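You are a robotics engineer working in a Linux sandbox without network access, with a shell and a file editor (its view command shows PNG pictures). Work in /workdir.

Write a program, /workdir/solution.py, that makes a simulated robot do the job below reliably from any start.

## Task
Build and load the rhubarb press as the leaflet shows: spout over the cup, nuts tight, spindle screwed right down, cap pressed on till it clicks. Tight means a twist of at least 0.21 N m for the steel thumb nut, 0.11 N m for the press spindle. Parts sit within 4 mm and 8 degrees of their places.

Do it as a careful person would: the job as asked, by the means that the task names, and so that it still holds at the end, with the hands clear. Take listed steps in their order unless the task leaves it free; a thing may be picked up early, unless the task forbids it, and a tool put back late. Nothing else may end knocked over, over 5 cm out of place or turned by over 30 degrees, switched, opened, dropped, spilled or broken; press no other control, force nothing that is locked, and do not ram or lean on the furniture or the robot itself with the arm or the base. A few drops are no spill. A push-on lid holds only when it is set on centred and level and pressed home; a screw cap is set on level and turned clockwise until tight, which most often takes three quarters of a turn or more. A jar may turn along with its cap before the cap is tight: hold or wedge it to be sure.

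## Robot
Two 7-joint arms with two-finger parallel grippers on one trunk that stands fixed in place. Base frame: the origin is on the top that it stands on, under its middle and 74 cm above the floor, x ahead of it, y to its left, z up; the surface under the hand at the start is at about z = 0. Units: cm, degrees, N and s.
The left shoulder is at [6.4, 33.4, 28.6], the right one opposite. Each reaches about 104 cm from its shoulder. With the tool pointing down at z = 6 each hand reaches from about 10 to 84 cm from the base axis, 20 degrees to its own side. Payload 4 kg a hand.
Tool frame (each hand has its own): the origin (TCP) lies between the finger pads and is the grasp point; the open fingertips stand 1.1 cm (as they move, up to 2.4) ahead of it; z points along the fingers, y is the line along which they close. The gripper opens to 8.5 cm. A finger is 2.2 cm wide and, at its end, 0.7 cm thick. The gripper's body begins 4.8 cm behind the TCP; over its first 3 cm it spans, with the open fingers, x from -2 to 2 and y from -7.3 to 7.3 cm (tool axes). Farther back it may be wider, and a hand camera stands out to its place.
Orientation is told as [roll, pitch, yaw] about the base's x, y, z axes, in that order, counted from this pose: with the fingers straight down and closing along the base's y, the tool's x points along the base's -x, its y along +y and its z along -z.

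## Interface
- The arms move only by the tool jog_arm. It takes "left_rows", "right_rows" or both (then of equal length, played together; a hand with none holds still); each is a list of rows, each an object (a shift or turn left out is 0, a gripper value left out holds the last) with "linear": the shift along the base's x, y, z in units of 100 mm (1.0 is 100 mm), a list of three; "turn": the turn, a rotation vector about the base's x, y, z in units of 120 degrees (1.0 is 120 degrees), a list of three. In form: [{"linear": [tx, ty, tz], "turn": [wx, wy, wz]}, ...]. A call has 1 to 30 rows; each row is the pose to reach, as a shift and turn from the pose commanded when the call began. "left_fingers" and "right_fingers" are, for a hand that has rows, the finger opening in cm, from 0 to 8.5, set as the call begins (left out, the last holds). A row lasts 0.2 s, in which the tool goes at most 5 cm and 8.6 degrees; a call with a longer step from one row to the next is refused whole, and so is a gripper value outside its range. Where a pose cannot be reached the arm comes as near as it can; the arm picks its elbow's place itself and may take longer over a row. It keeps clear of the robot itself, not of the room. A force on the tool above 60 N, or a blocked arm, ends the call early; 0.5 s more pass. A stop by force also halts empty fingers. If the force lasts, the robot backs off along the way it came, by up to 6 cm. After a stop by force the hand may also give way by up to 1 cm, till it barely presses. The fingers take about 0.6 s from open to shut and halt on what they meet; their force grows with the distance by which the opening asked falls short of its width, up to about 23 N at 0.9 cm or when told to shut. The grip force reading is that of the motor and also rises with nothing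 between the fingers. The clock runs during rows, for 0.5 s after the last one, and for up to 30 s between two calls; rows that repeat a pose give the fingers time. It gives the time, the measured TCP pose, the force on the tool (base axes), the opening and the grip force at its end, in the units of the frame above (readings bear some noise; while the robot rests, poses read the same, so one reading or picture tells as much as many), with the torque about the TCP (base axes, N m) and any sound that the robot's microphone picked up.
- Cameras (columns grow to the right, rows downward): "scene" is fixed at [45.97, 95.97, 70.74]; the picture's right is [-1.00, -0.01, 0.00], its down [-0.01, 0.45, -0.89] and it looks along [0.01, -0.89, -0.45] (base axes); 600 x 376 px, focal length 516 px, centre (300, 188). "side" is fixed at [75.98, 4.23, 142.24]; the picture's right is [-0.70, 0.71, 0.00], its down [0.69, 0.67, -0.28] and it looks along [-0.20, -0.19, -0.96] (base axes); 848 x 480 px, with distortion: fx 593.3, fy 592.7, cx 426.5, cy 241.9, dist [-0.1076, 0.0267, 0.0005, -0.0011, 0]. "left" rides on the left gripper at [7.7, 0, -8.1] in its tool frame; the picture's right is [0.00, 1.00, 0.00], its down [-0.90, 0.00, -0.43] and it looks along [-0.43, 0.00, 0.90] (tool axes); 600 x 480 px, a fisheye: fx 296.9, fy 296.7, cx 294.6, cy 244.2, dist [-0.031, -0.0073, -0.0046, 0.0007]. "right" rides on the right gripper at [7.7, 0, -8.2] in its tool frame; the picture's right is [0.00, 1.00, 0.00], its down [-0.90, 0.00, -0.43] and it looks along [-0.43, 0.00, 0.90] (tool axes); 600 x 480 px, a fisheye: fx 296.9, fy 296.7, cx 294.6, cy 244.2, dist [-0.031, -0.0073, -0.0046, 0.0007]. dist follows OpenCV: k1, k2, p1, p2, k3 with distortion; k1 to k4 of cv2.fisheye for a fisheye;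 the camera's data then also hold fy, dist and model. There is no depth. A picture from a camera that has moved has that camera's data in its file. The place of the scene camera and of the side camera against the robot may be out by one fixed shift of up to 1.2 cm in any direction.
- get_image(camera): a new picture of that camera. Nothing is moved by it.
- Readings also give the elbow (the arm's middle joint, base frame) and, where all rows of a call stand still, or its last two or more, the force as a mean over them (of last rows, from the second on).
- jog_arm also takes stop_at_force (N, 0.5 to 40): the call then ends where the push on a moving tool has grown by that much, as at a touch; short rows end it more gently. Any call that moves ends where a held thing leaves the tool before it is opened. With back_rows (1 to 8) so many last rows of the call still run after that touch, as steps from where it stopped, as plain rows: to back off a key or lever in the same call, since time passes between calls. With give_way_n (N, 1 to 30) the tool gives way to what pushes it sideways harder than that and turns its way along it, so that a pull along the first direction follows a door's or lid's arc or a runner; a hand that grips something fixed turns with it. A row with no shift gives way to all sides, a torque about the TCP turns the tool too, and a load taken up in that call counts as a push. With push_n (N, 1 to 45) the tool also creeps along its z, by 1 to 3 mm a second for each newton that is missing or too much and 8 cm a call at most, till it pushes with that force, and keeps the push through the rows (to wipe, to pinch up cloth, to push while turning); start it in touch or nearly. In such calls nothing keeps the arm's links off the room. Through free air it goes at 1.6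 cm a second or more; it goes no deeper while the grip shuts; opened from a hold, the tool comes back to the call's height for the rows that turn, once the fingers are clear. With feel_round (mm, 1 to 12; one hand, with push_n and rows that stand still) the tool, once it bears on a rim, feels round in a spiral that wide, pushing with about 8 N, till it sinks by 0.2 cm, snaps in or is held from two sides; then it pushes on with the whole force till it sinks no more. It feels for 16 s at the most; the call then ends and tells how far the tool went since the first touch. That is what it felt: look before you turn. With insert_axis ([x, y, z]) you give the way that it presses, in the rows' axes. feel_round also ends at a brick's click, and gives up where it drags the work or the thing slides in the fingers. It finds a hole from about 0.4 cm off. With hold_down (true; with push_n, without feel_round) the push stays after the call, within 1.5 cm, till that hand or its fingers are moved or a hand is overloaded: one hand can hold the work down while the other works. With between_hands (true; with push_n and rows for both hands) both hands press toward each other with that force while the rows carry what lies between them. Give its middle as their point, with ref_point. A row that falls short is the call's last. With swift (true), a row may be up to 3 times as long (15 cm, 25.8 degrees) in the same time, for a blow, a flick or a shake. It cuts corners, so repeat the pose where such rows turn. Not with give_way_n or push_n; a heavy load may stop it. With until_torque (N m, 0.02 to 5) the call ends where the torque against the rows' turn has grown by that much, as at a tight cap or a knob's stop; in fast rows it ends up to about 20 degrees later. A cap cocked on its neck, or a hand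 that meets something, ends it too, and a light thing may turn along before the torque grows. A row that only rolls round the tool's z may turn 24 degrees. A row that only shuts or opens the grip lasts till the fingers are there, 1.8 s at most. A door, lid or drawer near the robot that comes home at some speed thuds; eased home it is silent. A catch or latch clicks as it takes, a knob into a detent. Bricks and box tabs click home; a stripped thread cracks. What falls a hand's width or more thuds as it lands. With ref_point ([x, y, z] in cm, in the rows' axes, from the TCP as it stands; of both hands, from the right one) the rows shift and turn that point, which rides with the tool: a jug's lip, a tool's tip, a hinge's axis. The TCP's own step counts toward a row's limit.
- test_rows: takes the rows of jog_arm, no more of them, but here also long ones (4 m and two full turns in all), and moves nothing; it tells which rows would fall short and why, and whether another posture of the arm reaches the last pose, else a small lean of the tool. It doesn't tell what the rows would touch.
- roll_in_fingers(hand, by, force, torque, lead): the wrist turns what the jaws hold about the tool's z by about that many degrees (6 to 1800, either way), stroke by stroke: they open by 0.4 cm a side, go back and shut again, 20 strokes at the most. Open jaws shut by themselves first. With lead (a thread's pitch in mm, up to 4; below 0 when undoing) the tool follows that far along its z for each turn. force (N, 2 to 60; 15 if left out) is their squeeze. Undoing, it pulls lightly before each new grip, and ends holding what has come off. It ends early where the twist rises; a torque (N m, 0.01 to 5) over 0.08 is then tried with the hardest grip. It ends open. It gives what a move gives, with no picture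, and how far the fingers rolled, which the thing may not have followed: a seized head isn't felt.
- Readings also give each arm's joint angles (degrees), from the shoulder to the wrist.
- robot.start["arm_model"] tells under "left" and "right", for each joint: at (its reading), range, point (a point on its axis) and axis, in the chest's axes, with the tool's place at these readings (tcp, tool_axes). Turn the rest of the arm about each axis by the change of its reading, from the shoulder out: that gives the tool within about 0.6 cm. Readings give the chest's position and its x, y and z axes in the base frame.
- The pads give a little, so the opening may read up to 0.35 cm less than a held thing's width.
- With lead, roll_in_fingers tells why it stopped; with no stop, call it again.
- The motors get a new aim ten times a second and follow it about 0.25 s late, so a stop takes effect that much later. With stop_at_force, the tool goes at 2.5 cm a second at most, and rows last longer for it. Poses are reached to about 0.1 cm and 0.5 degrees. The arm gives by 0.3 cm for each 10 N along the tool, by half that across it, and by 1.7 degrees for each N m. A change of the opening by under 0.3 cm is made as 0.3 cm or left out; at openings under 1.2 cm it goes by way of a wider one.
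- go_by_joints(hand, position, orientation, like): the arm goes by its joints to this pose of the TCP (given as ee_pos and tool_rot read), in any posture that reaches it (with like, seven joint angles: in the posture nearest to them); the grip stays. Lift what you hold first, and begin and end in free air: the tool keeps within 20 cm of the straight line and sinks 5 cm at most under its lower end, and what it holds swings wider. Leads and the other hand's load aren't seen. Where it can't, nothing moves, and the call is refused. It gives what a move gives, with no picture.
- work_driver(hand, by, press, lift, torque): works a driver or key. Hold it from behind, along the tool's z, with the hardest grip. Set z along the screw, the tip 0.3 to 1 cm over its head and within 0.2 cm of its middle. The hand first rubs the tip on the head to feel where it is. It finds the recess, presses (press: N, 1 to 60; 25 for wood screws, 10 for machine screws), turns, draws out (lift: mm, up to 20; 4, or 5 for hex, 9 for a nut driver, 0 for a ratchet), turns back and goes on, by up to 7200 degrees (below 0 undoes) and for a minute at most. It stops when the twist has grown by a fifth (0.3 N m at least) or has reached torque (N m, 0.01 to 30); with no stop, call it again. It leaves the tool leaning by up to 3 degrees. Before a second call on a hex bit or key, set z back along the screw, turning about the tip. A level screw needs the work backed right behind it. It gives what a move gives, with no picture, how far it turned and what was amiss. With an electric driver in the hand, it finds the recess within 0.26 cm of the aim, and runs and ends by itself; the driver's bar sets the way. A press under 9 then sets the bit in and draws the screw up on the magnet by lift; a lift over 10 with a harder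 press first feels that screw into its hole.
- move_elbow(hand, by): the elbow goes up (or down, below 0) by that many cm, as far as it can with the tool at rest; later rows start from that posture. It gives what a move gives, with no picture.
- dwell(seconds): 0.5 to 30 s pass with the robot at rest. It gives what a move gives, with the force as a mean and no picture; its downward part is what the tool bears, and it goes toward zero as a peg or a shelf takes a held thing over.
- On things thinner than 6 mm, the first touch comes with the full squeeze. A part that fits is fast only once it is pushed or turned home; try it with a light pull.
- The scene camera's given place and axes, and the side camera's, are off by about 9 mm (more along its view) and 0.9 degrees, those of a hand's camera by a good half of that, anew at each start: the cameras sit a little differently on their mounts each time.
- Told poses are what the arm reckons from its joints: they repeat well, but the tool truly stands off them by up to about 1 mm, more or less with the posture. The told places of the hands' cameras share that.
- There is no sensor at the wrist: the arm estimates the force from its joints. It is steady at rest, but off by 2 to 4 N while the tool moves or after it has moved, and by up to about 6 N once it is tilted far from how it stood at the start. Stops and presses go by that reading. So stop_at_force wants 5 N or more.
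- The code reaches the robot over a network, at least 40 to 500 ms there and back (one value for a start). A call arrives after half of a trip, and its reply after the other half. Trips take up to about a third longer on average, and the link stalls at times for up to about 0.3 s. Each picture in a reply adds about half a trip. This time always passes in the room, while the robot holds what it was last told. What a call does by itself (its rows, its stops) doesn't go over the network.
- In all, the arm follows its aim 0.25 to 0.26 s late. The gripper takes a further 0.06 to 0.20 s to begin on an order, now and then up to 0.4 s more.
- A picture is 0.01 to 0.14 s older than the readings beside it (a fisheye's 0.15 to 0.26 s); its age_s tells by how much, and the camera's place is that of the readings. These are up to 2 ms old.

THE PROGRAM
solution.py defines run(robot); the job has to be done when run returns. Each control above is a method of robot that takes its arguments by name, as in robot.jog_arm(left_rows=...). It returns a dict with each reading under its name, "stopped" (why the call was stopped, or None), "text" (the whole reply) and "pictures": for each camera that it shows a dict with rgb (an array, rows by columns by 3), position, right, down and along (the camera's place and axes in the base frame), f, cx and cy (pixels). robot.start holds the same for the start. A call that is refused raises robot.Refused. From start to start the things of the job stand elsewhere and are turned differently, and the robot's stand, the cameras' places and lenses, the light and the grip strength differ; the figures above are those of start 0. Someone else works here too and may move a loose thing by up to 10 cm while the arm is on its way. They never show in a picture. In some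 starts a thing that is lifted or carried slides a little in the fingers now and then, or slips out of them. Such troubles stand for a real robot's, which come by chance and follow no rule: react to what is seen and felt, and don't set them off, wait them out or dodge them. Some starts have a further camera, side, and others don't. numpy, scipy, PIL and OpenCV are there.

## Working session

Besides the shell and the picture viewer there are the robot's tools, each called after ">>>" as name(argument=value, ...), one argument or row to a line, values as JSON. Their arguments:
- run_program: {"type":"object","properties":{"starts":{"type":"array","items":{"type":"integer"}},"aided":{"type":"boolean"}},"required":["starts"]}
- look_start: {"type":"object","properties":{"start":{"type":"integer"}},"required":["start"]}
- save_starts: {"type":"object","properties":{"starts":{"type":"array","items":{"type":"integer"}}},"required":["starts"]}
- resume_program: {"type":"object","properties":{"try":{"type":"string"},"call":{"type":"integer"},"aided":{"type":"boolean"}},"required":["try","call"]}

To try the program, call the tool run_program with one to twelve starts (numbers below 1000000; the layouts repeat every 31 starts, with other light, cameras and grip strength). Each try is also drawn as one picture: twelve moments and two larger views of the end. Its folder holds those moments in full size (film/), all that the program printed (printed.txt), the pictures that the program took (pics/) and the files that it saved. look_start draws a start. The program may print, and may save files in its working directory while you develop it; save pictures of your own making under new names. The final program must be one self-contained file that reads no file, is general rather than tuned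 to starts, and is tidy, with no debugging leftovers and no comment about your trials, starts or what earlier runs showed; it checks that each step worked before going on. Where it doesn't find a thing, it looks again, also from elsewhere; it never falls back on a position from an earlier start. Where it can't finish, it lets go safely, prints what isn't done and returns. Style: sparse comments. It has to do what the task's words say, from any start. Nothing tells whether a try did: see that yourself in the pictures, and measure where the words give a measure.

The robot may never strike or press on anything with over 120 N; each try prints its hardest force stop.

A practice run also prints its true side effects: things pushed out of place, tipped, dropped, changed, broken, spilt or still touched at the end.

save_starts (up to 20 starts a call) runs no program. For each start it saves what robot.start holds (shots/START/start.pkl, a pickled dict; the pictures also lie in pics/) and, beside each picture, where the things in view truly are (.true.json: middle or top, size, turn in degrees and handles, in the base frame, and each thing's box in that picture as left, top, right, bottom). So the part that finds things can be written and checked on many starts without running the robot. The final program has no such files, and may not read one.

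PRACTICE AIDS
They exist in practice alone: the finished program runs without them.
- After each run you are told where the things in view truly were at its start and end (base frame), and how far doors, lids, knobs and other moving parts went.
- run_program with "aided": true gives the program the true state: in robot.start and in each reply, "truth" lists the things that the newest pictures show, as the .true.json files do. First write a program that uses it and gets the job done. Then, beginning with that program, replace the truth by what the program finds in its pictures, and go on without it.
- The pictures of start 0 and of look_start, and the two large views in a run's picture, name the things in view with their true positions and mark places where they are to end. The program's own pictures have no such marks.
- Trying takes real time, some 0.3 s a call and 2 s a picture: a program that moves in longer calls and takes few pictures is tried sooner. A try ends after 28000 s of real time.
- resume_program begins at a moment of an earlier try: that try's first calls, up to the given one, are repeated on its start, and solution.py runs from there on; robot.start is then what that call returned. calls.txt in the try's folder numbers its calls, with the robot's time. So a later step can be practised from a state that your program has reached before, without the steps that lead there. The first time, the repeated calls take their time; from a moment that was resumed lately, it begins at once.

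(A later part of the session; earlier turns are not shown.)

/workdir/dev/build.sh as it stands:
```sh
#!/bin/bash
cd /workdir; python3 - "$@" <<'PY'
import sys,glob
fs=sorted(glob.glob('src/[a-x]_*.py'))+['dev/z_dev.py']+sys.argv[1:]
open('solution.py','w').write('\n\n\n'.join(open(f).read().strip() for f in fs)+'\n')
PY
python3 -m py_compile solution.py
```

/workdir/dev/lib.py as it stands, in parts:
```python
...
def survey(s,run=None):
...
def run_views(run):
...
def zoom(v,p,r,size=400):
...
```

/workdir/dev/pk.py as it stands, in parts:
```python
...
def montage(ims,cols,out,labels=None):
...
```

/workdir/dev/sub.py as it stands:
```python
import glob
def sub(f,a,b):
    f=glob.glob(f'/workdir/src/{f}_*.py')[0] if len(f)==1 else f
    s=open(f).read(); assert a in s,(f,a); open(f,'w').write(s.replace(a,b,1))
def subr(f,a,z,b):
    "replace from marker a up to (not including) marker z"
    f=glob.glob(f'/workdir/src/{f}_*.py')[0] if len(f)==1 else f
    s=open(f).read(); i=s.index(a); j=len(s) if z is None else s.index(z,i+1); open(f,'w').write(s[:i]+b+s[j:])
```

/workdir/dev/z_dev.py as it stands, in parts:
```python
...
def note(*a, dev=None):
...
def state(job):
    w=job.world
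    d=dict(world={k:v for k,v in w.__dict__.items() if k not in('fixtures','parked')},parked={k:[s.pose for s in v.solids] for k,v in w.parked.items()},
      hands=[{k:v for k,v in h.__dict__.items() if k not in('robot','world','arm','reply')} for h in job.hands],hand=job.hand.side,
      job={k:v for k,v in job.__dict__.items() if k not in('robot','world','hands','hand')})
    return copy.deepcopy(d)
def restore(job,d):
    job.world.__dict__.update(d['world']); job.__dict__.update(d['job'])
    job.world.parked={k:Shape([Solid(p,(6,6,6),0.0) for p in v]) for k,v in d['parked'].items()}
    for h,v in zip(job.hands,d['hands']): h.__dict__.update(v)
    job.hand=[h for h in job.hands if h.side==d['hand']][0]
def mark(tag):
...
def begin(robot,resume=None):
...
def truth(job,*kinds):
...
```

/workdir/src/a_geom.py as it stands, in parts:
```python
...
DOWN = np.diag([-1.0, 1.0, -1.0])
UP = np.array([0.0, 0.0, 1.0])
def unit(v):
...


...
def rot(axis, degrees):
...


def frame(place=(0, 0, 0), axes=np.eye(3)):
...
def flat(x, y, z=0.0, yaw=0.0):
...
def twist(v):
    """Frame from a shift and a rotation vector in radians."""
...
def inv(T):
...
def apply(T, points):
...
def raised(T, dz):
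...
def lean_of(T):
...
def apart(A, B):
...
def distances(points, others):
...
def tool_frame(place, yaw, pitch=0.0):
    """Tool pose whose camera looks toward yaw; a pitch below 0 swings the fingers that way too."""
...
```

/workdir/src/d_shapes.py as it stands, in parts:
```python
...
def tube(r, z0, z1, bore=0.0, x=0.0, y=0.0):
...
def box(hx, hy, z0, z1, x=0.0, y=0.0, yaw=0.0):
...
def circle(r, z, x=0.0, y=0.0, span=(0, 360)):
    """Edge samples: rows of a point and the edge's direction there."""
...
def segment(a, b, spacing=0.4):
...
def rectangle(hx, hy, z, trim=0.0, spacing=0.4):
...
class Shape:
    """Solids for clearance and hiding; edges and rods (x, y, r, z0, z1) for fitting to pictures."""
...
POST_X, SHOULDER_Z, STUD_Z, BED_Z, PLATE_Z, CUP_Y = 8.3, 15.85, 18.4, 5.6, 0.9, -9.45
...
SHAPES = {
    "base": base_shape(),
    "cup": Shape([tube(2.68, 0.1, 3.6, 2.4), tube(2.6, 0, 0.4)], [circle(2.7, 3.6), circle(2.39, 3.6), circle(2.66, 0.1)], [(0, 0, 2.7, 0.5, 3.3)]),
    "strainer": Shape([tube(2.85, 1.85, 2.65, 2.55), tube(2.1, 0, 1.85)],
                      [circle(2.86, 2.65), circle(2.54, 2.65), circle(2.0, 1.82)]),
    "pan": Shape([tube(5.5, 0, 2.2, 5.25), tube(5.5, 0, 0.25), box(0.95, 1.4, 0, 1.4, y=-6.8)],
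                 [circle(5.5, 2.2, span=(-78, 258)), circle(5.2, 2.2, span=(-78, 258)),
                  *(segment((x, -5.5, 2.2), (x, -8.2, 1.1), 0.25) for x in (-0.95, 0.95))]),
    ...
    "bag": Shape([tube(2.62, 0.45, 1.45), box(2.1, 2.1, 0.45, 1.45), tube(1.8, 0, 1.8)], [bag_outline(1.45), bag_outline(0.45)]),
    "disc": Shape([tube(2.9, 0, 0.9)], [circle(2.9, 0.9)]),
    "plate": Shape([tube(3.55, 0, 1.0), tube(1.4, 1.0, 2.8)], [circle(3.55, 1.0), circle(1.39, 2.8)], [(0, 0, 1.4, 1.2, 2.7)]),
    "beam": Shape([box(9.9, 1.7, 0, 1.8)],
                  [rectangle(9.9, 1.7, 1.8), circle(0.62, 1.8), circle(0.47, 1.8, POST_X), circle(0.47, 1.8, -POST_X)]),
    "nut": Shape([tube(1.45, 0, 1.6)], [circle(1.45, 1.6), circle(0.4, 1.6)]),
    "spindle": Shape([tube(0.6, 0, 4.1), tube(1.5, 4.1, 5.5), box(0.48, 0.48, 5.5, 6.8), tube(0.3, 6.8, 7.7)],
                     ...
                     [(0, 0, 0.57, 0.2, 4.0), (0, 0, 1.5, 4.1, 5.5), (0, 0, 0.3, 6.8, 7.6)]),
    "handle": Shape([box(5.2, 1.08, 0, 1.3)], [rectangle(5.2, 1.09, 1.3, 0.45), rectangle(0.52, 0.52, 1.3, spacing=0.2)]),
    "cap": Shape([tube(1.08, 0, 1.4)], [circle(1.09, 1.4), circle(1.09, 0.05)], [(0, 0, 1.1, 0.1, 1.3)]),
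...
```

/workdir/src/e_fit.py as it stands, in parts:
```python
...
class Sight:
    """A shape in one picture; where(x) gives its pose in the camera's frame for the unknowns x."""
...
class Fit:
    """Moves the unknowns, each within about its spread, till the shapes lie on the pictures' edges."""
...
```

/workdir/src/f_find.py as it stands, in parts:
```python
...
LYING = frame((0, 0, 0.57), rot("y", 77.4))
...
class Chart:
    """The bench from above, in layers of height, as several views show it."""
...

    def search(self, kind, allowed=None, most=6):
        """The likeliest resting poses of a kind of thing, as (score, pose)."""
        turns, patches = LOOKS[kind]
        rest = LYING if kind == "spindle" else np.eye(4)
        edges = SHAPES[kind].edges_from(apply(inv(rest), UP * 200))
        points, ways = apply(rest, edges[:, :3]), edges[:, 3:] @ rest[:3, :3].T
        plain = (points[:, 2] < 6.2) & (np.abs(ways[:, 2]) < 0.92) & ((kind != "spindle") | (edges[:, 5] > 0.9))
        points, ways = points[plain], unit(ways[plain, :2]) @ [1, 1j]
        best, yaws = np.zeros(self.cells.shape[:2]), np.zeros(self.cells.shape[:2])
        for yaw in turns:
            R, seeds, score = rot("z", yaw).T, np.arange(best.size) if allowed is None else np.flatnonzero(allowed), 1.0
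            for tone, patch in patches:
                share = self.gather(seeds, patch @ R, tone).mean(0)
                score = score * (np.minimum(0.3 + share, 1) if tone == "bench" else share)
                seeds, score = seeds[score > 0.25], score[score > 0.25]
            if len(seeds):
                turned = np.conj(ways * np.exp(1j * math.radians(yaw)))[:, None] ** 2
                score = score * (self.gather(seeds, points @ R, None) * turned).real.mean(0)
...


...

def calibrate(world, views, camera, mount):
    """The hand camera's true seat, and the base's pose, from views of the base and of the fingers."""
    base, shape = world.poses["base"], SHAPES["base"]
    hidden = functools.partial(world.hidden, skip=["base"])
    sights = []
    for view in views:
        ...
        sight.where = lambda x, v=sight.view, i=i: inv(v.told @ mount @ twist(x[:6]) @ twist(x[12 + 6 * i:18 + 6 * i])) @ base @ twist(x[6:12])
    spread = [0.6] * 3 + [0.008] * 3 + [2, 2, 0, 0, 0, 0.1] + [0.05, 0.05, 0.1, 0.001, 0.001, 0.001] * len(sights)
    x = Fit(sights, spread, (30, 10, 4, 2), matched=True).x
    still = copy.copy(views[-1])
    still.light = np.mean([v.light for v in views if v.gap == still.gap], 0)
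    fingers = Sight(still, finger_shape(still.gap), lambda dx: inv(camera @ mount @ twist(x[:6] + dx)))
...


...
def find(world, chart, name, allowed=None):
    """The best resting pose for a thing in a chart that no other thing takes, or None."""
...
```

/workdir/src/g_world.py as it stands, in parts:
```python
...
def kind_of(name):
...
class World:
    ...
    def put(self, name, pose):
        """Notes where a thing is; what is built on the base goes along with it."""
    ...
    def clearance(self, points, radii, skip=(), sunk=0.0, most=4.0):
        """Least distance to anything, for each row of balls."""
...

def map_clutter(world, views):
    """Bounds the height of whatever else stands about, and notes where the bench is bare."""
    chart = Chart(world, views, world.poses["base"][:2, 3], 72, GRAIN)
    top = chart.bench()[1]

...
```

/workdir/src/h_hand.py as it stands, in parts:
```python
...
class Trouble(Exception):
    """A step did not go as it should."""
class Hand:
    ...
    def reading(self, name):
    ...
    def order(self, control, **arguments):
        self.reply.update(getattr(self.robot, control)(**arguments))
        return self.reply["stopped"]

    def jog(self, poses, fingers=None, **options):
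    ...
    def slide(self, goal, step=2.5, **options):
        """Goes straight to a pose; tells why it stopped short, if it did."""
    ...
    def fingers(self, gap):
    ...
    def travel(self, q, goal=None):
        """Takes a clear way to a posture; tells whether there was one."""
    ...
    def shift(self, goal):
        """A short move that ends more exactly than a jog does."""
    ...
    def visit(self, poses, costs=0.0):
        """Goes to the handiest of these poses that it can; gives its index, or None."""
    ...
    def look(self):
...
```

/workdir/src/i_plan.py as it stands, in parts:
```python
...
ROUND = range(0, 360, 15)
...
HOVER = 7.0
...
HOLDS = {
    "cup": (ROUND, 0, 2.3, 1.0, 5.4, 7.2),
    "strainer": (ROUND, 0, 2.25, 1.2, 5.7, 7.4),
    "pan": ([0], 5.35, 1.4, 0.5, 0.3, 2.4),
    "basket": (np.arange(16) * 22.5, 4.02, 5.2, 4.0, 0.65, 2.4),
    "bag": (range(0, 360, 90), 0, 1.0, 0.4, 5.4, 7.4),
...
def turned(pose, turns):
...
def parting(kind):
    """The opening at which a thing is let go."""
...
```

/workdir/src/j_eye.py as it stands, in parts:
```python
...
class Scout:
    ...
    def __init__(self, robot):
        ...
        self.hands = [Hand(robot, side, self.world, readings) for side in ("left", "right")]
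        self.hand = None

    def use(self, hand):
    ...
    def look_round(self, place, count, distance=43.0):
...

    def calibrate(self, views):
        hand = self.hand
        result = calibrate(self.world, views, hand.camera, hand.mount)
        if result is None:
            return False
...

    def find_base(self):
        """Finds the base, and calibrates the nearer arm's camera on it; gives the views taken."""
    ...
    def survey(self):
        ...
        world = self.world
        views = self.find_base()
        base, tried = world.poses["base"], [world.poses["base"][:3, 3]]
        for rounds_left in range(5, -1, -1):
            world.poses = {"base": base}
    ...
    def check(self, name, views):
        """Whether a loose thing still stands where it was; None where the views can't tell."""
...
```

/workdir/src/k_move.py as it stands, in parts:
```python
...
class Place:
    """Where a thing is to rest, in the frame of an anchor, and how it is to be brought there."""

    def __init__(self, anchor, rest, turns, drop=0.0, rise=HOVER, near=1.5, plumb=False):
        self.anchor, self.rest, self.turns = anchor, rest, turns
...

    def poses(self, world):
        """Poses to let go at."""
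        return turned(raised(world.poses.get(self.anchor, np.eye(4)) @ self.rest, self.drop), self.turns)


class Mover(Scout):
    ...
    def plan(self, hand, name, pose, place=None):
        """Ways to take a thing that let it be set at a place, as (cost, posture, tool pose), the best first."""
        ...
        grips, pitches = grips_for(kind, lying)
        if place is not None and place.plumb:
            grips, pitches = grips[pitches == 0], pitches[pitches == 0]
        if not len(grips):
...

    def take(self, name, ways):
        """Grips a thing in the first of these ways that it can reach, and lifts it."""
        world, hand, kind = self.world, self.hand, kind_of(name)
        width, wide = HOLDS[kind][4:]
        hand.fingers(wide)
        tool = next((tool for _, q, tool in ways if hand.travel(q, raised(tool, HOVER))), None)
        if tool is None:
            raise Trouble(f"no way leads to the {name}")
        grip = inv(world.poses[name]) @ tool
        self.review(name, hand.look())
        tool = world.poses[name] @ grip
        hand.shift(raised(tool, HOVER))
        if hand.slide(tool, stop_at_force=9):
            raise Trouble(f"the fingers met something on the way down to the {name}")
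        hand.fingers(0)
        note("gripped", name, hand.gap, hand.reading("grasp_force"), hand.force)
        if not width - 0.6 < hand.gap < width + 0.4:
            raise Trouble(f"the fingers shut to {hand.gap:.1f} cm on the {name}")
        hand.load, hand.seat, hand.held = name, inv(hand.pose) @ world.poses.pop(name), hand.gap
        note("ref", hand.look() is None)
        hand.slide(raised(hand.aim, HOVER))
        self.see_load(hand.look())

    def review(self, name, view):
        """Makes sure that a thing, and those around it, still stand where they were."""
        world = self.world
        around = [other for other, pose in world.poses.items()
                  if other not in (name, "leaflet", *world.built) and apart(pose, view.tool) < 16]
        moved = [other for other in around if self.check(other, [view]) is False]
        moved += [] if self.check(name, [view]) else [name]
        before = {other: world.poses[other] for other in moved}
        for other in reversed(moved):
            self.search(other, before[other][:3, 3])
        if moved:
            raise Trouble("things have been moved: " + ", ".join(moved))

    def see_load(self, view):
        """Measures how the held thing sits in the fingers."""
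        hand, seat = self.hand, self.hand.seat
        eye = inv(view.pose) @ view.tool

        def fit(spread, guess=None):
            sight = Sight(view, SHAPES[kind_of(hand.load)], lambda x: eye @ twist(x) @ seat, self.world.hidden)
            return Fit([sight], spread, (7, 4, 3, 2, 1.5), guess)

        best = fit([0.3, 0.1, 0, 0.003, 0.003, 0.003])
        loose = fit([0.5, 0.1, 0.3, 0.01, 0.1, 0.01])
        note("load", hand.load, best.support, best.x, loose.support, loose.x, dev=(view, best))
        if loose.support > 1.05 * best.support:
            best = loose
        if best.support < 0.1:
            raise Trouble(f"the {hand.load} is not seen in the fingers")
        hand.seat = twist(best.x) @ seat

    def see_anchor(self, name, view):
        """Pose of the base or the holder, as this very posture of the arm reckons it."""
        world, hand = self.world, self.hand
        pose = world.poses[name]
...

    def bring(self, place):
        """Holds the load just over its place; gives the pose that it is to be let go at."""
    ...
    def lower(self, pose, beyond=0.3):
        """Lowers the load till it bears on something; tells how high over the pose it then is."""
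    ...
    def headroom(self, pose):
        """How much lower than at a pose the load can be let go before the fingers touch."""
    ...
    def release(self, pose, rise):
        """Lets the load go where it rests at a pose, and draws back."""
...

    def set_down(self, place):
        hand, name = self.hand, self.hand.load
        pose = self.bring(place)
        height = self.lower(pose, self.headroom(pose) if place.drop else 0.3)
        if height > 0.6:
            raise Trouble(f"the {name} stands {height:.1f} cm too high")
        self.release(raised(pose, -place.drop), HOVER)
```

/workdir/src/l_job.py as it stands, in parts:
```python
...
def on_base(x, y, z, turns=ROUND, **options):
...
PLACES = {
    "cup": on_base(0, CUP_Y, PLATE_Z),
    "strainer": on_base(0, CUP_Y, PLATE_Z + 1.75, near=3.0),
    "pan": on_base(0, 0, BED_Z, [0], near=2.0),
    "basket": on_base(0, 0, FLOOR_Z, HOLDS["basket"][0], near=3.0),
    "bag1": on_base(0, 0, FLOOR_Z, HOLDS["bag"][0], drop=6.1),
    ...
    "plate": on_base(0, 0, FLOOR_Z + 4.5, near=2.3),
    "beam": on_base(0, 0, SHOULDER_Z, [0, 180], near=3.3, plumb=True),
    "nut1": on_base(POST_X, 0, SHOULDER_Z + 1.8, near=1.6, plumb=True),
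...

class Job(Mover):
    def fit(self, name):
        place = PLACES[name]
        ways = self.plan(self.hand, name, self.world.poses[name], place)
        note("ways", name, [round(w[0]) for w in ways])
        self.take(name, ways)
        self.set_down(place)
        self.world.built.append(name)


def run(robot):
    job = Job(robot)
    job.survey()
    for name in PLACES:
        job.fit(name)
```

View /workdir/pics/m1.png

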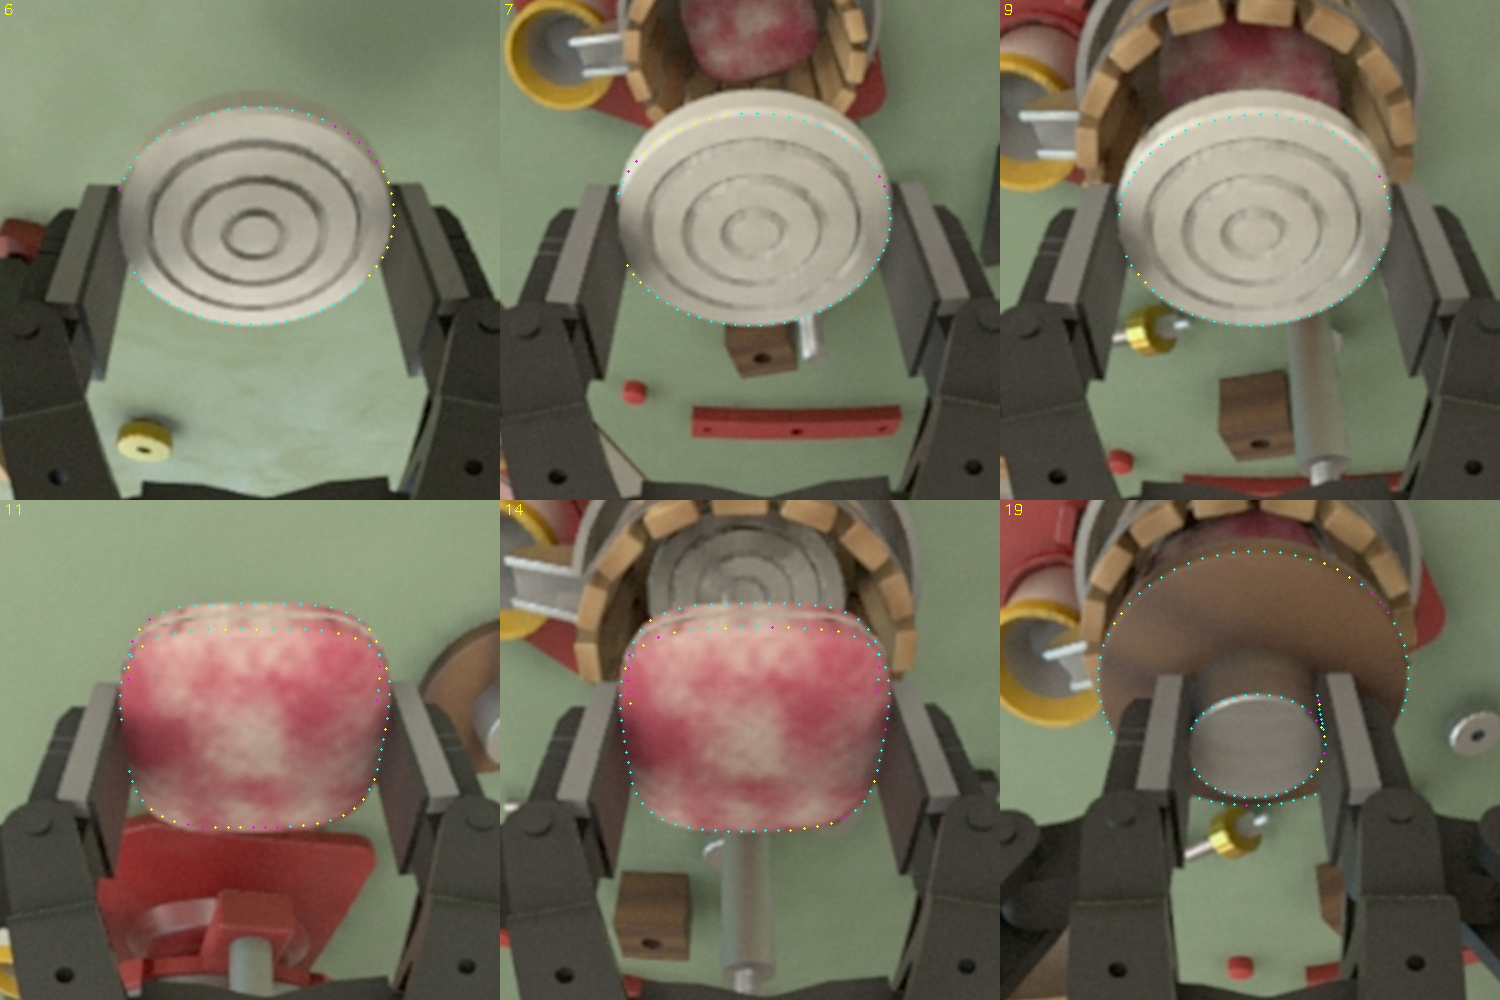

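```bash
cd /workdir && cat > /tmp/t.py <<'EOF'
exec(open('/workdir/dev/lib.py').read())
ims=[]
for run,i,name in (('013_start0',7,'disc'),('013_start0',19,'plate'),('014_start0',1,'nut'),('014_start0',4,'nut'),('015_start0',3,'spindle'),('013_start0',25,'beam')):
    V,L=run_views(run); e=L[i]; T=e['tool']@e['seat']; S=SHAPES[name]
    im,pr=zoom(V[i],apply(T,S.middle),min(S.reach*.95,4.5) if name!='nut' else 2,530); ims.append(im)
montage(ims,3,'pics/m1.png')
EOF
python3 /tmp/t.py
```

```text
(no output)
```

View /workdir/pics/m1.png

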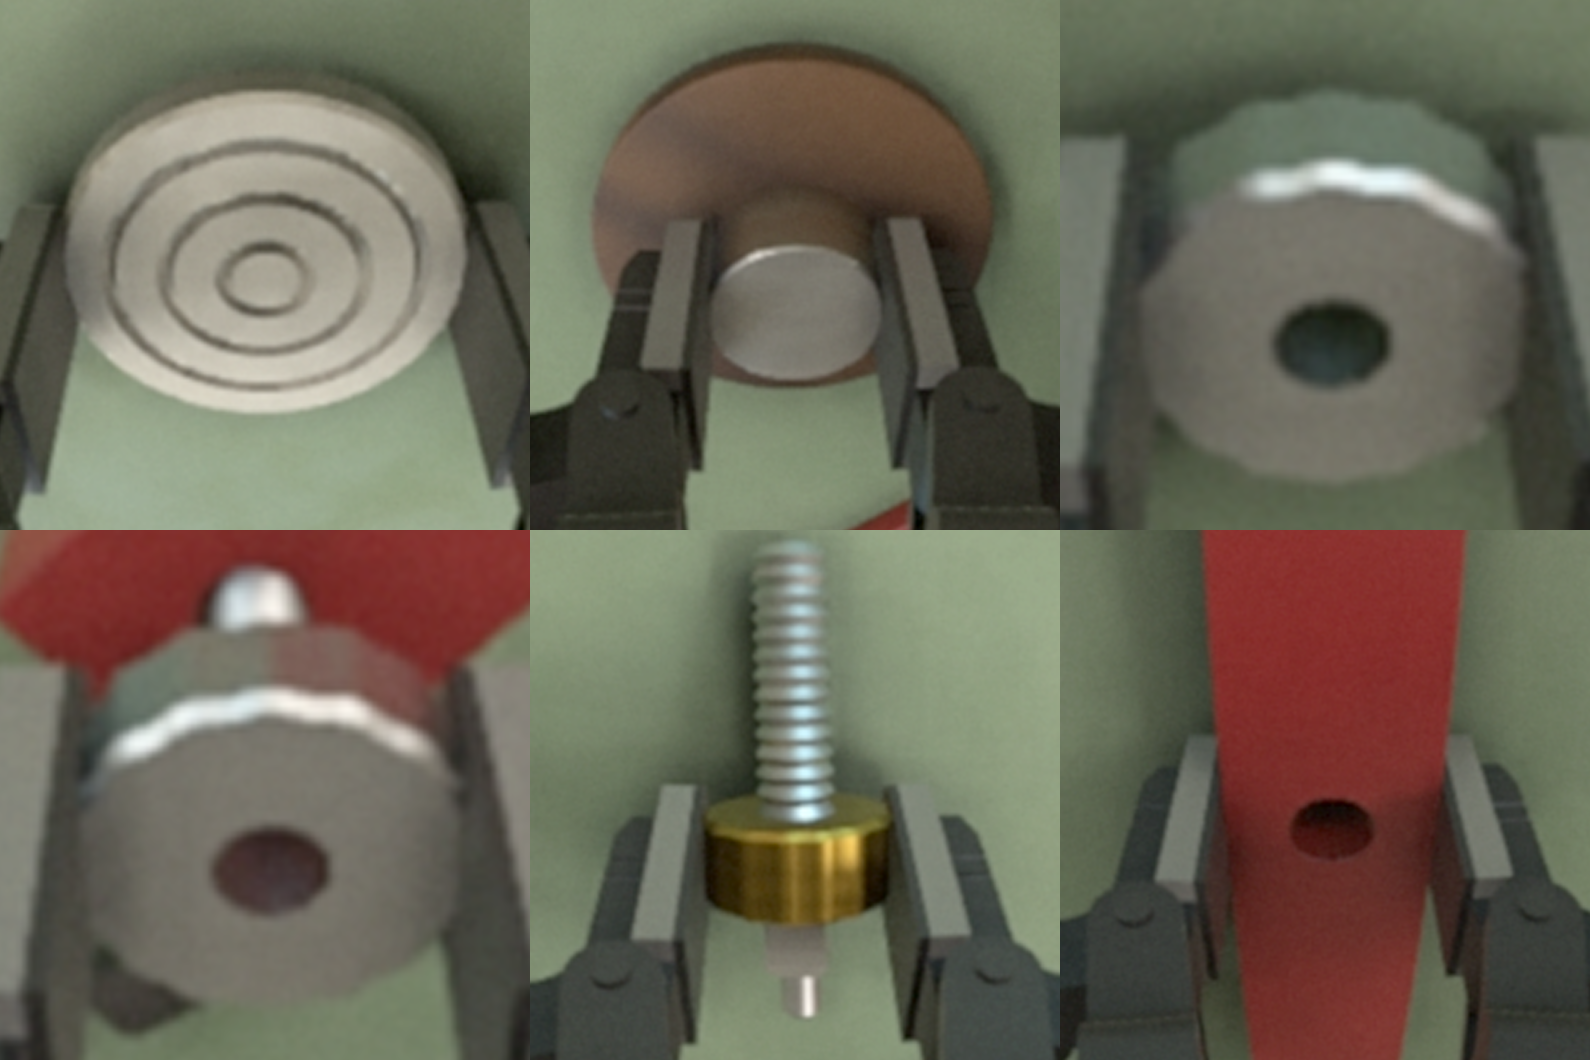

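```bash
cd /workdir && python3 - <<'EOF'
exec(open('/workdir/dev/sub.py').read())
sub('d','[circle(2.9, 0.9)]','[circle(2.88, 0.88), circle(2.88, 0.05)]')
sub('d','Shape([tube(2.9, 0, 0.9)]','Shape([tube(2.88, 0, 0.88)]')
sub('d','[circle(3.55, 1.0), circle(1.39, 2.8)]','[circle(3.55, 1.0), circle(3.55, 0.03), circle(1.39, 2.8)]')
sub('d','Shape([tube(1.45, 0, 1.6)], [circle(1.45, 1.6), circle(0.4, 1.6)])','Shape([tube(1.45, 0.1, 1.47), tube(1.25, 0, 1.6)], [circle(1.45, 1.47), circle(1.45, 0.12), circle(0.43, 1.6)])')
sub('d','circle(0.62, 1.8)','circle(0.59, 1.8)')
sub('d','rectangle(5.2, 1.09, 1.3, 0.45), ','rectangle(5.2, 1.09, 1.3, 0.45), rectangle(5.2, 1.09, 0.03, 0.45), ')
sub('d','circle(5.2, 2.2, span=(-78, 258)),','circle(5.2, 2.2, span=(-78, 258)), circle(5.5, 0.03),')
sub('d','''    "handle": Shape''','''    "square": Shape([tube(1.5, 4.1, 5.5), box(0.48, 0.48, 5.5, 6.8), tube(0.3, 6.8, 7.7)],
                    [rectangle(0.48, 0.48, 6.8, spacing=0.1), rectangle(0.48, 0.48, 5.5, spacing=0.1),
                     *(segment((x, y, 5.5), (x, y, 6.8), 0.15) for x in (-0.48, 0.48) for y in (-0.48, 0.48))]),
    "handle": Shape''')
sub('f','''plain = (points[:, 2] < 6.2) & ''','''low = 0.5 if kind in HOLDS and kind != "spindle" else -1
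        plain = (low < points[:, 2]) & (points[:, 2] < 6.2) & ''')
# calibration with wrist-only views
sub('f','def calibrate(world, views, camera, mount):','def calibrate(world, views, camera, mount, rolled=()):')
sub('f','''    """The hand camera's true seat, and the base's pose, from views of the base and of the fingers."""''','''    """The hand camera's true seat, and the base's pose, from views of the base and of the fingers.

    The rolled views differ by the last joint alone, so they share the arm's error."""''')
sub('f','''    spread = [0.6] * 3 + [0.008] * 3 + [2, 2, 0, 0, 0, 0.1] + [0.05, 0.05, 0.1, 0.001, 0.001, 0.001] * len(sights)
''','''    spread = [0.6] * 3 + [0.008] * 3 + [2, 2, 0, 0, 0, 0.1]
    for sight in sights:
        spread += [0.004, 0.004, 0.004, 0, 0, 0] if sight.view in rolled else [0.05, 0.05, 0.1, 0.001, 0.001, 0.001]
''')
sub('j','''    def calibrate(self, views):
        hand = self.hand
        result = calibrate(self.world, views, hand.camera, hand.mount)
''','''    def roll_round(self):
        """Views of the base from close above, between which only the wrist rolls."""
        hand, views = self.hand, []
        above = self.world.poses["base"][:3, 3] + 24 * UP
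        if hand.visit([tool_frame(above, yaw) for yaw in ROUND]) is not None:
            q = hand.joints
            for roll in np.array([120, 0, -120]) * math.copysign(1, q[6]):
                if hand.travel(np.r_[q[:6], roll]):
                    views.append(hand.look())
        return views

    def calibrate(self, views, rolled=()):
        hand, views = self.hand, [*views, *rolled]
        result = calibrate(self.world, views, hand.camera, hand.mount, rolled)
        note("calibrated", len(views), result and np.r_[result[0][:3, 3], Rotation.from_matrix(result[0][:3, :3]).as_rotvec()], result and result[1][:3, 3])
''')
sub('j','''        map_clutter(world, views)
''','''        map_clutter(world, views)
        self.calibrate(views[:3], self.roll_round())
''')
subr('k','    def see_load','    def see_anchor','''    def see_load(self, view):
        """Measures how the held thing sits in the fingers, in which it may have slid."""
        hand, seat = self.hand, self.hand.seat
        eye = inv(view.pose) @ view.tool

        def fit(spread, guess=None):
            sight = Sight(view, SHAPES[kind_of(hand.load)], lambda x: eye @ twist(x) @ seat, self.world.hidden)
            return Fit([sight], spread, (6, 4, 3, 2, 1.5), guess)

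        best = firm = fit([0.1, 0.05, 0, 0.002, 0.002, 0.002])
        falls = [unit(view.tool[2, :3] * [-1, 0, -1]) * d for d in (0, 0.25, 0.5, 0.75, 1.0)]
        slid = max((fit([0.3, 0.05, 0.3, 0.005, 0.05, 0.005], [*fall, 0, pivot, 0]) for fall in falls for pivot in (0, -0.1, 0.1)),
                   key=lambda f: f.support - 0.05 * np.linalg.norm(f.x[:3]) - 0.2 * abs(f.x[4]))
        note("load", hand.load, firm.support, firm.x, slid.support, slid.x, dev=(view, slid))
        if slid.support > 1.15 * firm.support:
            best = slid
        if best.support < 0.25:
            raise Trouble(f"the {hand.load} is not seen in the fingers")
        hand.seat = twist(best.x) @ seat

''')
sub('k','grips, pitches = grips[pitches == 0], pitches[pitches == 0]','grips, pitches = grips[pitches <= place.plumb], pitches[pitches <= place.plumb]')
sub('k','if place is not None and place.plumb:','if place is not None:')
sub('k','plumb=False','plumb=90')
s=open('/workdir/src/l_job.py').read().replace('plumb=True','plumb=0'); open('/workdir/src/l_job.py','w').write(s)
sub('l','''near=1.6, plumb=0),
}''','''near=1.6, plumb=0),
    "spindle": on_base(0, 0, SHOULDER_Z + 1.8 - 4.1, near=4.9),
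}''')
sub('l','''class Job(Mover):
''','''THREADS = {"nut": (0.75, 1.25, 0.28), "spindle": (4.1, 3.0, 0.16)}


class Job(Mover):
    def turn_about(self, axis, degrees, **options):
        """Turns the hand about an upright axis, by so many degrees anticlockwise."""
        hand = self.hand
        start, n = hand.aim, math.ceil(abs(degrees) / 8)
        point = np.r_[axis[:2, 3] - start[:2, 3], 0]
        rows = [{"turn": [0, 0, degrees * (i + 1) / n / 120]} for i in range(n)]
        stopped = hand.order("jog_arm", **{hand.side + "_rows": rows}, ref_point=list(point), **options)
        hand.aim = hand.pose
        return stopped

''')
EOF
cat > dev/ex1.py <<'EOF'
@guarded
def run(robot):
    job=begin(robot); job.survey(); mark('surveyed'); h=job.hand; W=job.world
    for name in list(PLACES)[:9]:
        job.fit(name); truth(job,kind_of(name),'base'); mark(name)
    for name in ('nut1','spindle'):
        place=PLACES[name]; ways=job.plan(h,name,W.poses[name],place); note('ways',[(round(w[0]),round(lean_of(w[2]@frame(axes=DOWN)))) for w in ways])
        job.take(name,ways)
        pose=job.bring(place); note('seat',h.seat[:3,3],lean_of(h.aim@frame(axes=DOWN))); mark('over')
        z=lambda:(h.pose@h.seat)[2,3]-pose[2,3]
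        job.lower(raised(pose,THREADS[kind_of(name)][0])); truth(job,kind_of(name))
        for deg in (0,30,60,90):
            h.jog([h.aim]*3,push_n=5,insert_axis=[0,0,-1])
            if deg: job.turn_about(pose,-deg,push_n=5,insert_axis=[0,0,-1])
            note('turned',deg,z(),h.force,h.reading('torque')); a=h.aim
            h.slide(raised(h.aim,0.45),0.1); h.order('dwell',seconds=.5); note('pulled',z(),h.force); truth(job,kind_of(name))
            h.slide(raised(a,.1),0.1)
        job.release(raised(pose,z()),5); truth(job,kind_of(name)); W.built.append(name); mark(name)
EOF
dev/build.sh dev/ex1.py
```

```text
(no output)
```

>>> run_program(
  starts=[0],
  aided=true,
)

```text
start 0: the program ran to its end; ended at 252 s after 140 calls; force stops 0; side effects: none; picture: runs/016_start0/film.png
truly, at the start (base frame, cm): press base middle [46.7, -28.9, 9.2], turned 135.0 degrees; juice cup middle [55.0, -15.1, 1.8], turned 80.0 degrees; juice strainer middle [38.6, 0.1, 1.3], turned 140.0 degrees; juice pan middle [68.7, -35.0, 1.1], turned -137.0 degrees; press basket middle [81.2, -41.6, 2.9], turned 146.0 degrees; rhubarb pulp bag middle [61.4, -44.9, 0.9], turned 146.0 degrees; drain disc middle [63.4, -65.4, 0.5], turned 34.0 degrees; rhubarb pulp bag middle [34.0, -38.9, 0.9], turned 35.0 degrees; press plate middle [51.6, -50.0, 1.4], turned -123.0 degrees; press beam middle [19.4, 2.7, 0.9], turned 26.0 degrees; press handle middle [20.8, -26.4, 0.7], turned -55.0 degrees; steel thumb nut middle [31.0, -16.7, 0.8], turned -29.0 degrees; steel thumb nut middle [29.1, -23.1, 0.8], turned -8.0 degrees; press spindle middle [40.4, -12.4, 1.4], turned 99.0 degrees; spindle cap middle [34.7, 5.6, 0.9], turned 128.0 degrees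; rhubarb press leaflet middle [28.1, -53.8, 13.3], turned 135.0 degrees
truly, at the end (base frame, cm): press base middle [46.7, -28.9, 9.2], turned 135.0 degrees; juice cup middle [51.0, -24.6, 2.8], turned 20.0 degrees; juice strainer middle [51.0, -24.6, 4.1], turned 95.0 degrees; juice pan middle [45.2, -30.5, 6.7], turned 134.0 degrees; press basket middle [44.2, -31.4, 8.9], turned -158.0 degrees; rhubarb pulp bag middle [61.4, -44.9, 0.9], turned 146.0 degrees; drain disc middle [63.4, -64.0, 0.5], turned 36.0 degrees; rhubarb pulp bag middle [44.2, -31.3, 6.9], turned 44.0 degrees; press plate middle [51.6, -50.0, 1.4], turned -123.0 degrees; press beam middle [19.4, 2.7, 0.9], turned 26.0 degrees; press handle middle [20.8, -26.4, 0.7], turned -55.0 degrees; steel thumb nut middle [31.0, -16.7, 0.8], turned -29.0 degrees; steel thumb nut middle [29.1, -23.1, 0.8], turned -8.0 degrees; press spindle middle [40.4, -12.4, 1.4], turned 99.0 degrees; spindle cap middle [34.7, 5.6, 0.9], turned 128.0 degrees; stirrer crank middle [77.5, -64.6, 2.6], turned -145.0 degrees
EXC Trouble('stopped on the way: stopped (right hand): the held thing left the tool; the commanded pose is now the measured one') swing:991 < travel:1008 < <genexpr>:1384 < bring:1384 < set_down:1436 < fit:1485
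```

```bash
cd /workdir && grep -v -E "check|ref F|anchor|jog_arm -> $" runs/016_start0/log.txt | sed -E 's/ +/ /g' | cut -c1-170
```

```text
[8|p3] calibrated 3 [-0.28 -0.19 -0.11 -0.21 -0.16 0.06] [ 44.39 -31.3 0. ]
[8|p3] survey 3 missing ['strainer', 'holder'] wanted 11
[15|p6] survey 6 missing [] wanted 5
[22|p8] survey 8 missing [] wanted 0
[29|p11] calibrated 6 [-0.29 -0.3 -0.16 -0.23 -0.04 0.16] [ 44.26 -31.35 0. ]
[29|p11] MARK surveyed 56 s
[29|p11] ways cup [15, 15, 15, 15, 16, 17]
[35|p12] gripped cup 5.41 22.70 [0. 1. 0.9]
[38|p14]#1 load cup 0.64 [-0. 0.03 0. -0. -0.04 0. ] 0.67 [-0. 0.03 -0.01 -0.05 -0.38 0. ]
[40|p15]#2 load cup 0.62 [ 0.05 0.01 0. -0.01 -0.04 0. ] 0.65 [ 0.06 0.01 -0.02 -0.02 -0.29 0. ]
[42|p16]#4 load cup 0.62 [-0.04 0.02 0. -0.01 -0.04 0. ] 0.68 [-0.02 0.02 -0.03 -0.06 -0.25 0. ]
[45|p16] jog_arm -> stopped in row 9 (right hand): force
[45|p16] lowered 0.08 [ 0. -0.5 0.9]
[48|p17] TRUTH base[ 0.05 -3.41 9.2 ] y0 t0 cup[ 0.09 -9.49 2.8 ] y-115 t0
[48|p17] MARK cup 72 s
[48|p17] ways strainer [45, 45, 45, 45, 45, 45]
[54|p18] gripped strainer 5.64 23.40 [-0.2 0. 0.9]
[57|p20]#6 load strainer 0.69 [-0.08 0.08 0. -0. -0.02 -0. ] 0.81 [-0.03 0.08 -0.08 -0.07 0.18 0. ]
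[59|p21]#7 load strainer 0.70 [ 0.08 0.02 0. -0.01 0.03 -0. ] 0.74 [ 0.04 0.02 0.05 -0.07 -0.02 -0. ]
[61|p22]#9 load strainer 0.72 [-0.07 0.02 0. -0. -0.04 0. ] 0.77 [-0.04 0.02 -0.04 -0.04 -0.08 0. ]
[64|p22] jog_arm -> stopped in row 8 (right hand): force
[64|p22] lowered 0.22 [-0.4 0.1 0.8]
[67|p23] TRUTH base[ 0.06 -3.42 9.2 ] y0 t0 strainer[ 0.1 -9.5 4.1] y-40 t0
[67|p23] MARK strainer 85 s
[67|p23] ways pan [19, 25, 29, 30, 32, 33]
[73|p24] gripped pan 0.36 20.20 [-0.1 0.4 0. ]
[76|p26]#11 load pan 0.75 [ 0.1 0.13 0. -0.09 -0.02 0.01] 0.73 [ 0.08 0.09 0.1 0.01 -0.12 -0. ]
[79|p27]#12 load pan 0.64 [-0. -0.02 0. -0.04 -0.01 0. ] 0.79 [-0.02 -0.07 0.07 -0.16 -0.08 0.03]
[81|p28]#14 load pan 0.74 [-0.02 -0.01 0. 0.03 -0.01 -0. ] 0.76 [-0.01 0.01 -0.05 -0.1 -0.1 0.02]
[84|p28] jog_arm -> stopped in row 10 (right hand): force
[84|p28] lowered -0.09 [0.1 0.1 1.1]
[87|p29] TRUTH base[-0. -3.48 9.2 ] y0 t0 pan[-0.08 -1.29 6.7 ] y-1 t0
[87|p29] MARK pan 102 s
[87|p29] ways basket [15, 15, 15, 15, 15, 15]
[94|p30] gripped basket 0.82 23.00 [-0.8 -0.8 -0.2]
[97|p32]#16 load basket 0.61 [-0.13 -0.03 0. 0.03 0. -0.02] 0.63 [-0.13 -0.02 -0.04 -0.01 -0.29 0.01]
[99|p33]#17 load basket 0.54 [ 0.06 -0. 0. 0.02 -0.01 0. ] 0.61 [ 0.06 0.01 -0.03 0.04 -0.54 -0.02]
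[101|p34]#19 load basket 0.54 [-0.03 -0. 0. 0.01 -0.01 -0.01] 0.59 [-0.03 0.02 -0.04 0.01 -1.01 -0.01]
[104|p34] jog_arm -> stopped in row 9 (right hand): force
[104|p34] lowered 0.18 [-0.3 0.3 -0.3]
[107|p35] TRUTH base[ 0.01 -3.4 9.2 ] y-0 t0 basket[0.09 0.07 8.9 ] y67 t0
[107|p35] MARK basket 119 s
[107|p35] ways bag1 [17, 20, 59, 65, 69, 84]
[114|p36] gripped bag1 5.41 23.00 [-1.1 0.5 0.2]
[117|p38]#21 load bag1 0.44 [ 0.06 -0.02 0. 0. -0. 0. ] 0.58 [ 0.08 -0.01 0. 0.01 -1.91 0.01]
[120|p39]#22 load bag1 0.57 [-0.03 -0.01 0. 0.01 -0. 0. ] 0.57 [-0.03 -0.01 0. 0.04 0.02 0. ]
[122|p40]#24 load bag1 0.59 [ 0.01 -0.01 0. 0. -0. -0. ] 0.59 [ 0.02 -0.01 -0.01 0.03 0.17 -0.01]
[125|p40] lowered -0.79 [-0.1 1.2 0.4]
[128|p41] TRUTH base[-0.01 -3.45 9.2 ] y-0 t0 bag[-21.71 -2.51 0.9 ] y11 t0 bag[0.07 0.01 6.9 ] y-91 t0
[128|p41] MARK bag1 133 s
[128|p41] ways disc [11, 11, 11, 11, 11, 11]
[136|p42] gripped disc 5.71 22.60 [-1. 0.4 0. ]
[139|p44]#26 load disc 0.55 [-0.02 -0.06 0. 0.01 -0.02 -0. ] 0.64 [-0.04 -0.03 0.1 0.03 -1.56 0. ]
[140|p44] go_by_joints -> stopped (right hand): the held thing left the tool; the commanded pose is now the measured one
[140|p44] EXC Trouble('stopped on the way: stopped (right hand): the held thing left the tool; the commanded pose is now the measured one') swing:991 < travel:1008 < <gen
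```

```bash
cd /workdir && python3 - <<'EOF'
exec(open('/workdir/dev/sub.py').read())
sub('h','''        return self.reply["stopped"]
''','''        if self.load is not None and not self.holding():
            self.aim = self.pose
            raise Trouble(f"the {self.load} slipped out of the fingers")
        return self.reply["stopped"]

    def holding(self):
        return self.load is not None and self.gap > self.held - min(0.6 * self.held, 0.7)
''')
subr('j','    def search(self',None,'''    def search(self, name, place, views=()):
        """Looks for a thing that is not where it was, in ever wider circles."""
        world, views = self.world, list(views)
        skip = [name, *world.built] if name == "base" else [name]
        for count, distance, half in ((0, 0, 12), (1, 32, 16), (2, 36, 24), (3, 46, 45)):
            views += self.look_round(place * [1, 1, 0], count, distance)
            pose = find(world, Chart(world, views, place, half, 0.25, skip), name) if views else None
            note("search", name, len(views), pose is not None and pose[:2, 3] - place[:2])
            if pose is not None:
                world.put(name, pose)
                return
        raise Trouble(f"the {name} is not to be found")
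''')
subr('k','    def take(self','    def see_load','''    def take(self, name, ways):
        """Grips a thing in the first of these ways that it can reach, and lifts it."""
        world, hand, kind = self.world, self.hand, kind_of(name)
        width, wide = HOLDS[kind][4:]
        hand.fingers(wide)
        tool = next((tool for _, q, tool in ways if hand.travel(q, raised(tool, HOVER))), None)
        if tool is None:
            raise Trouble(f"no way leads to the {name}")
        grip = inv(world.poses[name]) @ tool
        self.review(name, hand.look())
        tool = world.poses[name] @ grip
        hand.shift(raised(tool, HOVER))
        if hand.slide(tool, stop_at_force=9):
            raise Trouble(f"the fingers met something on the way down to the {name}")
        hand.fingers(0)
        note("gripped", name, hand.gap, hand.force)
        if not width - min(0.6 * width, 0.4) < hand.gap < width + 0.4:
            raise Trouble(f"the fingers shut to {hand.gap:.1f} cm on the {name}")
        hand.load, hand.seat, hand.held = name, inv(hand.pose) @ world.poses.pop(name), hand.gap
        hand.slide(raised(hand.aim, HOVER))
        self.see_load(hand.look())

    def review(self, name, view):
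        """Makes sure that a thing, and those around it, still stand where they were."""
        world = self.world
        before = dict(world.poses)
        around = [other for other, pose in before.items() if other not in (name, "leaflet", *world.built) and apart(pose, view.tool) < 16]
        doubtful = [] if self.check(name, [view]) else [name]
        doubtful += [other for other in around if self.check(other, [view]) is False]
        aim = self.hand.aim
        for other in doubtful:
            self.search(other, before[other][:3, 3], [view])
        moved = [other for other in doubtful if apart(world.poses[other], before[other]) > 0.8]
        if moved or self.hand.aim is not aim:
            raise Trouble("not where they were: " + ", ".join(doubtful))

''')
subr('k','    def set_down',None,'''    def set_down(self, place):
        name = self.hand.load
        pose = self.bring(place)
        height = self.lower(pose, self.headroom(pose) if place.drop else 0.35)
        if height > 0.4:
            raise Trouble(f"the {name} stands {height:.1f} cm too high")
        self.release(raised(pose, -place.drop), HOVER)

    def stages(self, name, main):
        """Free places on the bench that are handy for the main arm, the best first."""
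        world, reach = self.world, SHAPES[kind_of(name)].reach
        at = self.hand.pose if self.hand.load else world.poses[name]
        spots = world.free[:, :3]
        room = np.minimum(world.free[:, 3], world.clearance(spots[:, None] + 0.7 * UP, np.zeros(1), sunk=99, most=16))
        cost = 4 * np.maximum(reach + 5 - room, 0) + 0.05 * distances(spots, [at[:3, 3]])[:, 0]
        for hand in (main, self.hand):
            cost += np.maximum(np.abs(distances(spots, [hand.arm.shoulder])[:, 0] - 48) - 12, 0)
        cost[room < reach + 1] = np.inf
        for _ in range(4):
            if np.isfinite(cost.min(initial=np.inf)):
                spot = spots[cost.argmin()]
                cost[distances(spots, [spot])[:, 0] < 8] = np.inf
                yield Place(None, flat(*spot) @ (LYING if name == "spindle" else np.eye(4)), ROUND)

    def fetch(self, name, place):
        """Gets a thing into the main hand so that it can go to its place, by way of the bench if need be."""
        world, main = self.world, self.main
        for restaged in range(3):
            self.use(main)
            ways = self.plan(main, name, world.poses[name], place)
            note("ways", name, [(round(w[0]), round(lean_of(w[2] @ frame(axes=DOWN)))) for w in ways[:3]])
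            if ways and (ways[0][0] < 60 or restaged):
                return self.take(name, ways)
            for hand in sorted(self.hands, key=lambda hand: hand is not main):
                if hand is not main:
                    if ways:
                        return self.take(name, ways)
                    self.use(hand)
                    if not hand.calibrated and not self.calibrate(self.look_round(world.poses["base"][:3, 3], 3)):
                        raise Trouble(f"the {hand.side} camera does not see the base")
                plans = ((stage, self.plan(hand, name, world.poses[name], stage)) for stage in self.stages(name, main))
                stage, others = next((plan for plan in plans if plan[1]), (None, None))
                if stage is not None:
                    note("stage", hand.side, stage.rest[:2, 3], others[0][0])
                    self.take(name, others)
                    self.set_down(stage)
                    break
            else:
                break
        raise Trouble(f"no hand can get hold of the {name}")

    def recover(self, name):
        """Draws back after a mishap, and finds the thing again if it has left the fingers."""
        hand = self.hand
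        if hand.holding():
            hand.slide(raised(hand.aim, 3))
            return
        lost = hand.pose[:3, 3] if hand.load is None else (hand.pose @ hand.seat)[:3, 3]
        hand.load = None
        if name in self.world.poses:
            hand.fingers(max(hand.gap, parting(kind_of(name))))
            hand.slide(raised(hand.aim, np.clip(self.world.poses[name][2, 3] + 10 - lost[2], 0, HOVER)))
        else:
            hand.slide(raised(hand.aim, 3), fingers=8.5)
            self.search(name, lost)
''')
sub('k','return turned(raised(world.poses.get(self.anchor, np.eye(4)) @ self.rest, self.drop), self.turns)','''pose = raised(world.poses.get(self.anchor, np.eye(4)) @ self.rest, self.drop)
        return np.array([frame(pose[:3, 3], rot("z", turn) @ pose[:3, :3]) for turn in self.turns])''')
sub('j','self.hand = None','self.hand = self.main = None')
sub('j','''        views = self.find_base()
''','''        views = self.find_base()
        self.main = self.hand
''')
subr('l','    def fit(self',None,'''    def fit(self, name):
        place, hand = PLACES[name], self.main
        for _ in range(8):
            try:
                if hand.load is None:
                    self.fetch(name, place)
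                self.set_down(place)
                self.world.built.append(name)
                return
            except Trouble as trouble:
                print(trouble)
                note("TROUBLE", trouble)
                self.recover(name)
        raise Trouble(f"the {name} does not go into its place")
''')
sub('/workdir/dev/z_dev.py',"for k,v in job.__dict__.items() if k not in('robot','world','hands','hand')})","for k,v in job.__dict__.items() if k not in('robot','world','hands','hand','main')},main=job.main.side)")
sub('/workdir/dev/z_dev.py',"    job.hand=[h","    job.main=[h for h in job.hands if h.side==d.get('main',d['hand'])][0]\n    job.hand=[h")
s=open('/workdir/dev/ex1.py').read()
s=s.replace("job=begin(robot); job.survey(); mark('surveyed');","job=begin(robot,('016_start0',128));").replace('[:9]','[5:9]')
s=s.replace('''place=PLACES[name]; ways=job.plan(h,name,W.poses[name],place); note('ways',[(round(w[0]),round(lean_of(w[2]@frame(axes=DOWN)))) for w in ways])
        job.take(name,ways)
        pose=job.bring(place);''','''place=PLACES[name]
        for k in range(4):
            try:
                job.fetch(name,place); pose=job.bring(place); break
            except Trouble as t: note('TROUBLE',t); job.recover(name)
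       ''')
open('/workdir/dev/ex1.py','w').write(s)
EOF
cat > dev/log.sh <<'EOF'
#!/bin/bash
# log.sh run [exclude-regex] [from-line]
grep -v -E "${2:-check|anchor|jog_arm -> $}" /workdir/runs/$1/log.txt | sed -E 's/ +/ /g; s/-0\.( |\])/0\1/g; s/([ \[-])0\.([0-9])/\1.\2/g; s/ 0\. / 0 /g;s/ 0\. / 0 /g; s/stopped in row/row/; s/ \((right|left) hand\)//' | tail -n +${3:-1} | cut -c1-${4:-160}
EOF
chmod +x dev/log.sh; dev/build.sh dev/ex1.py
```

```text
(no output)
```

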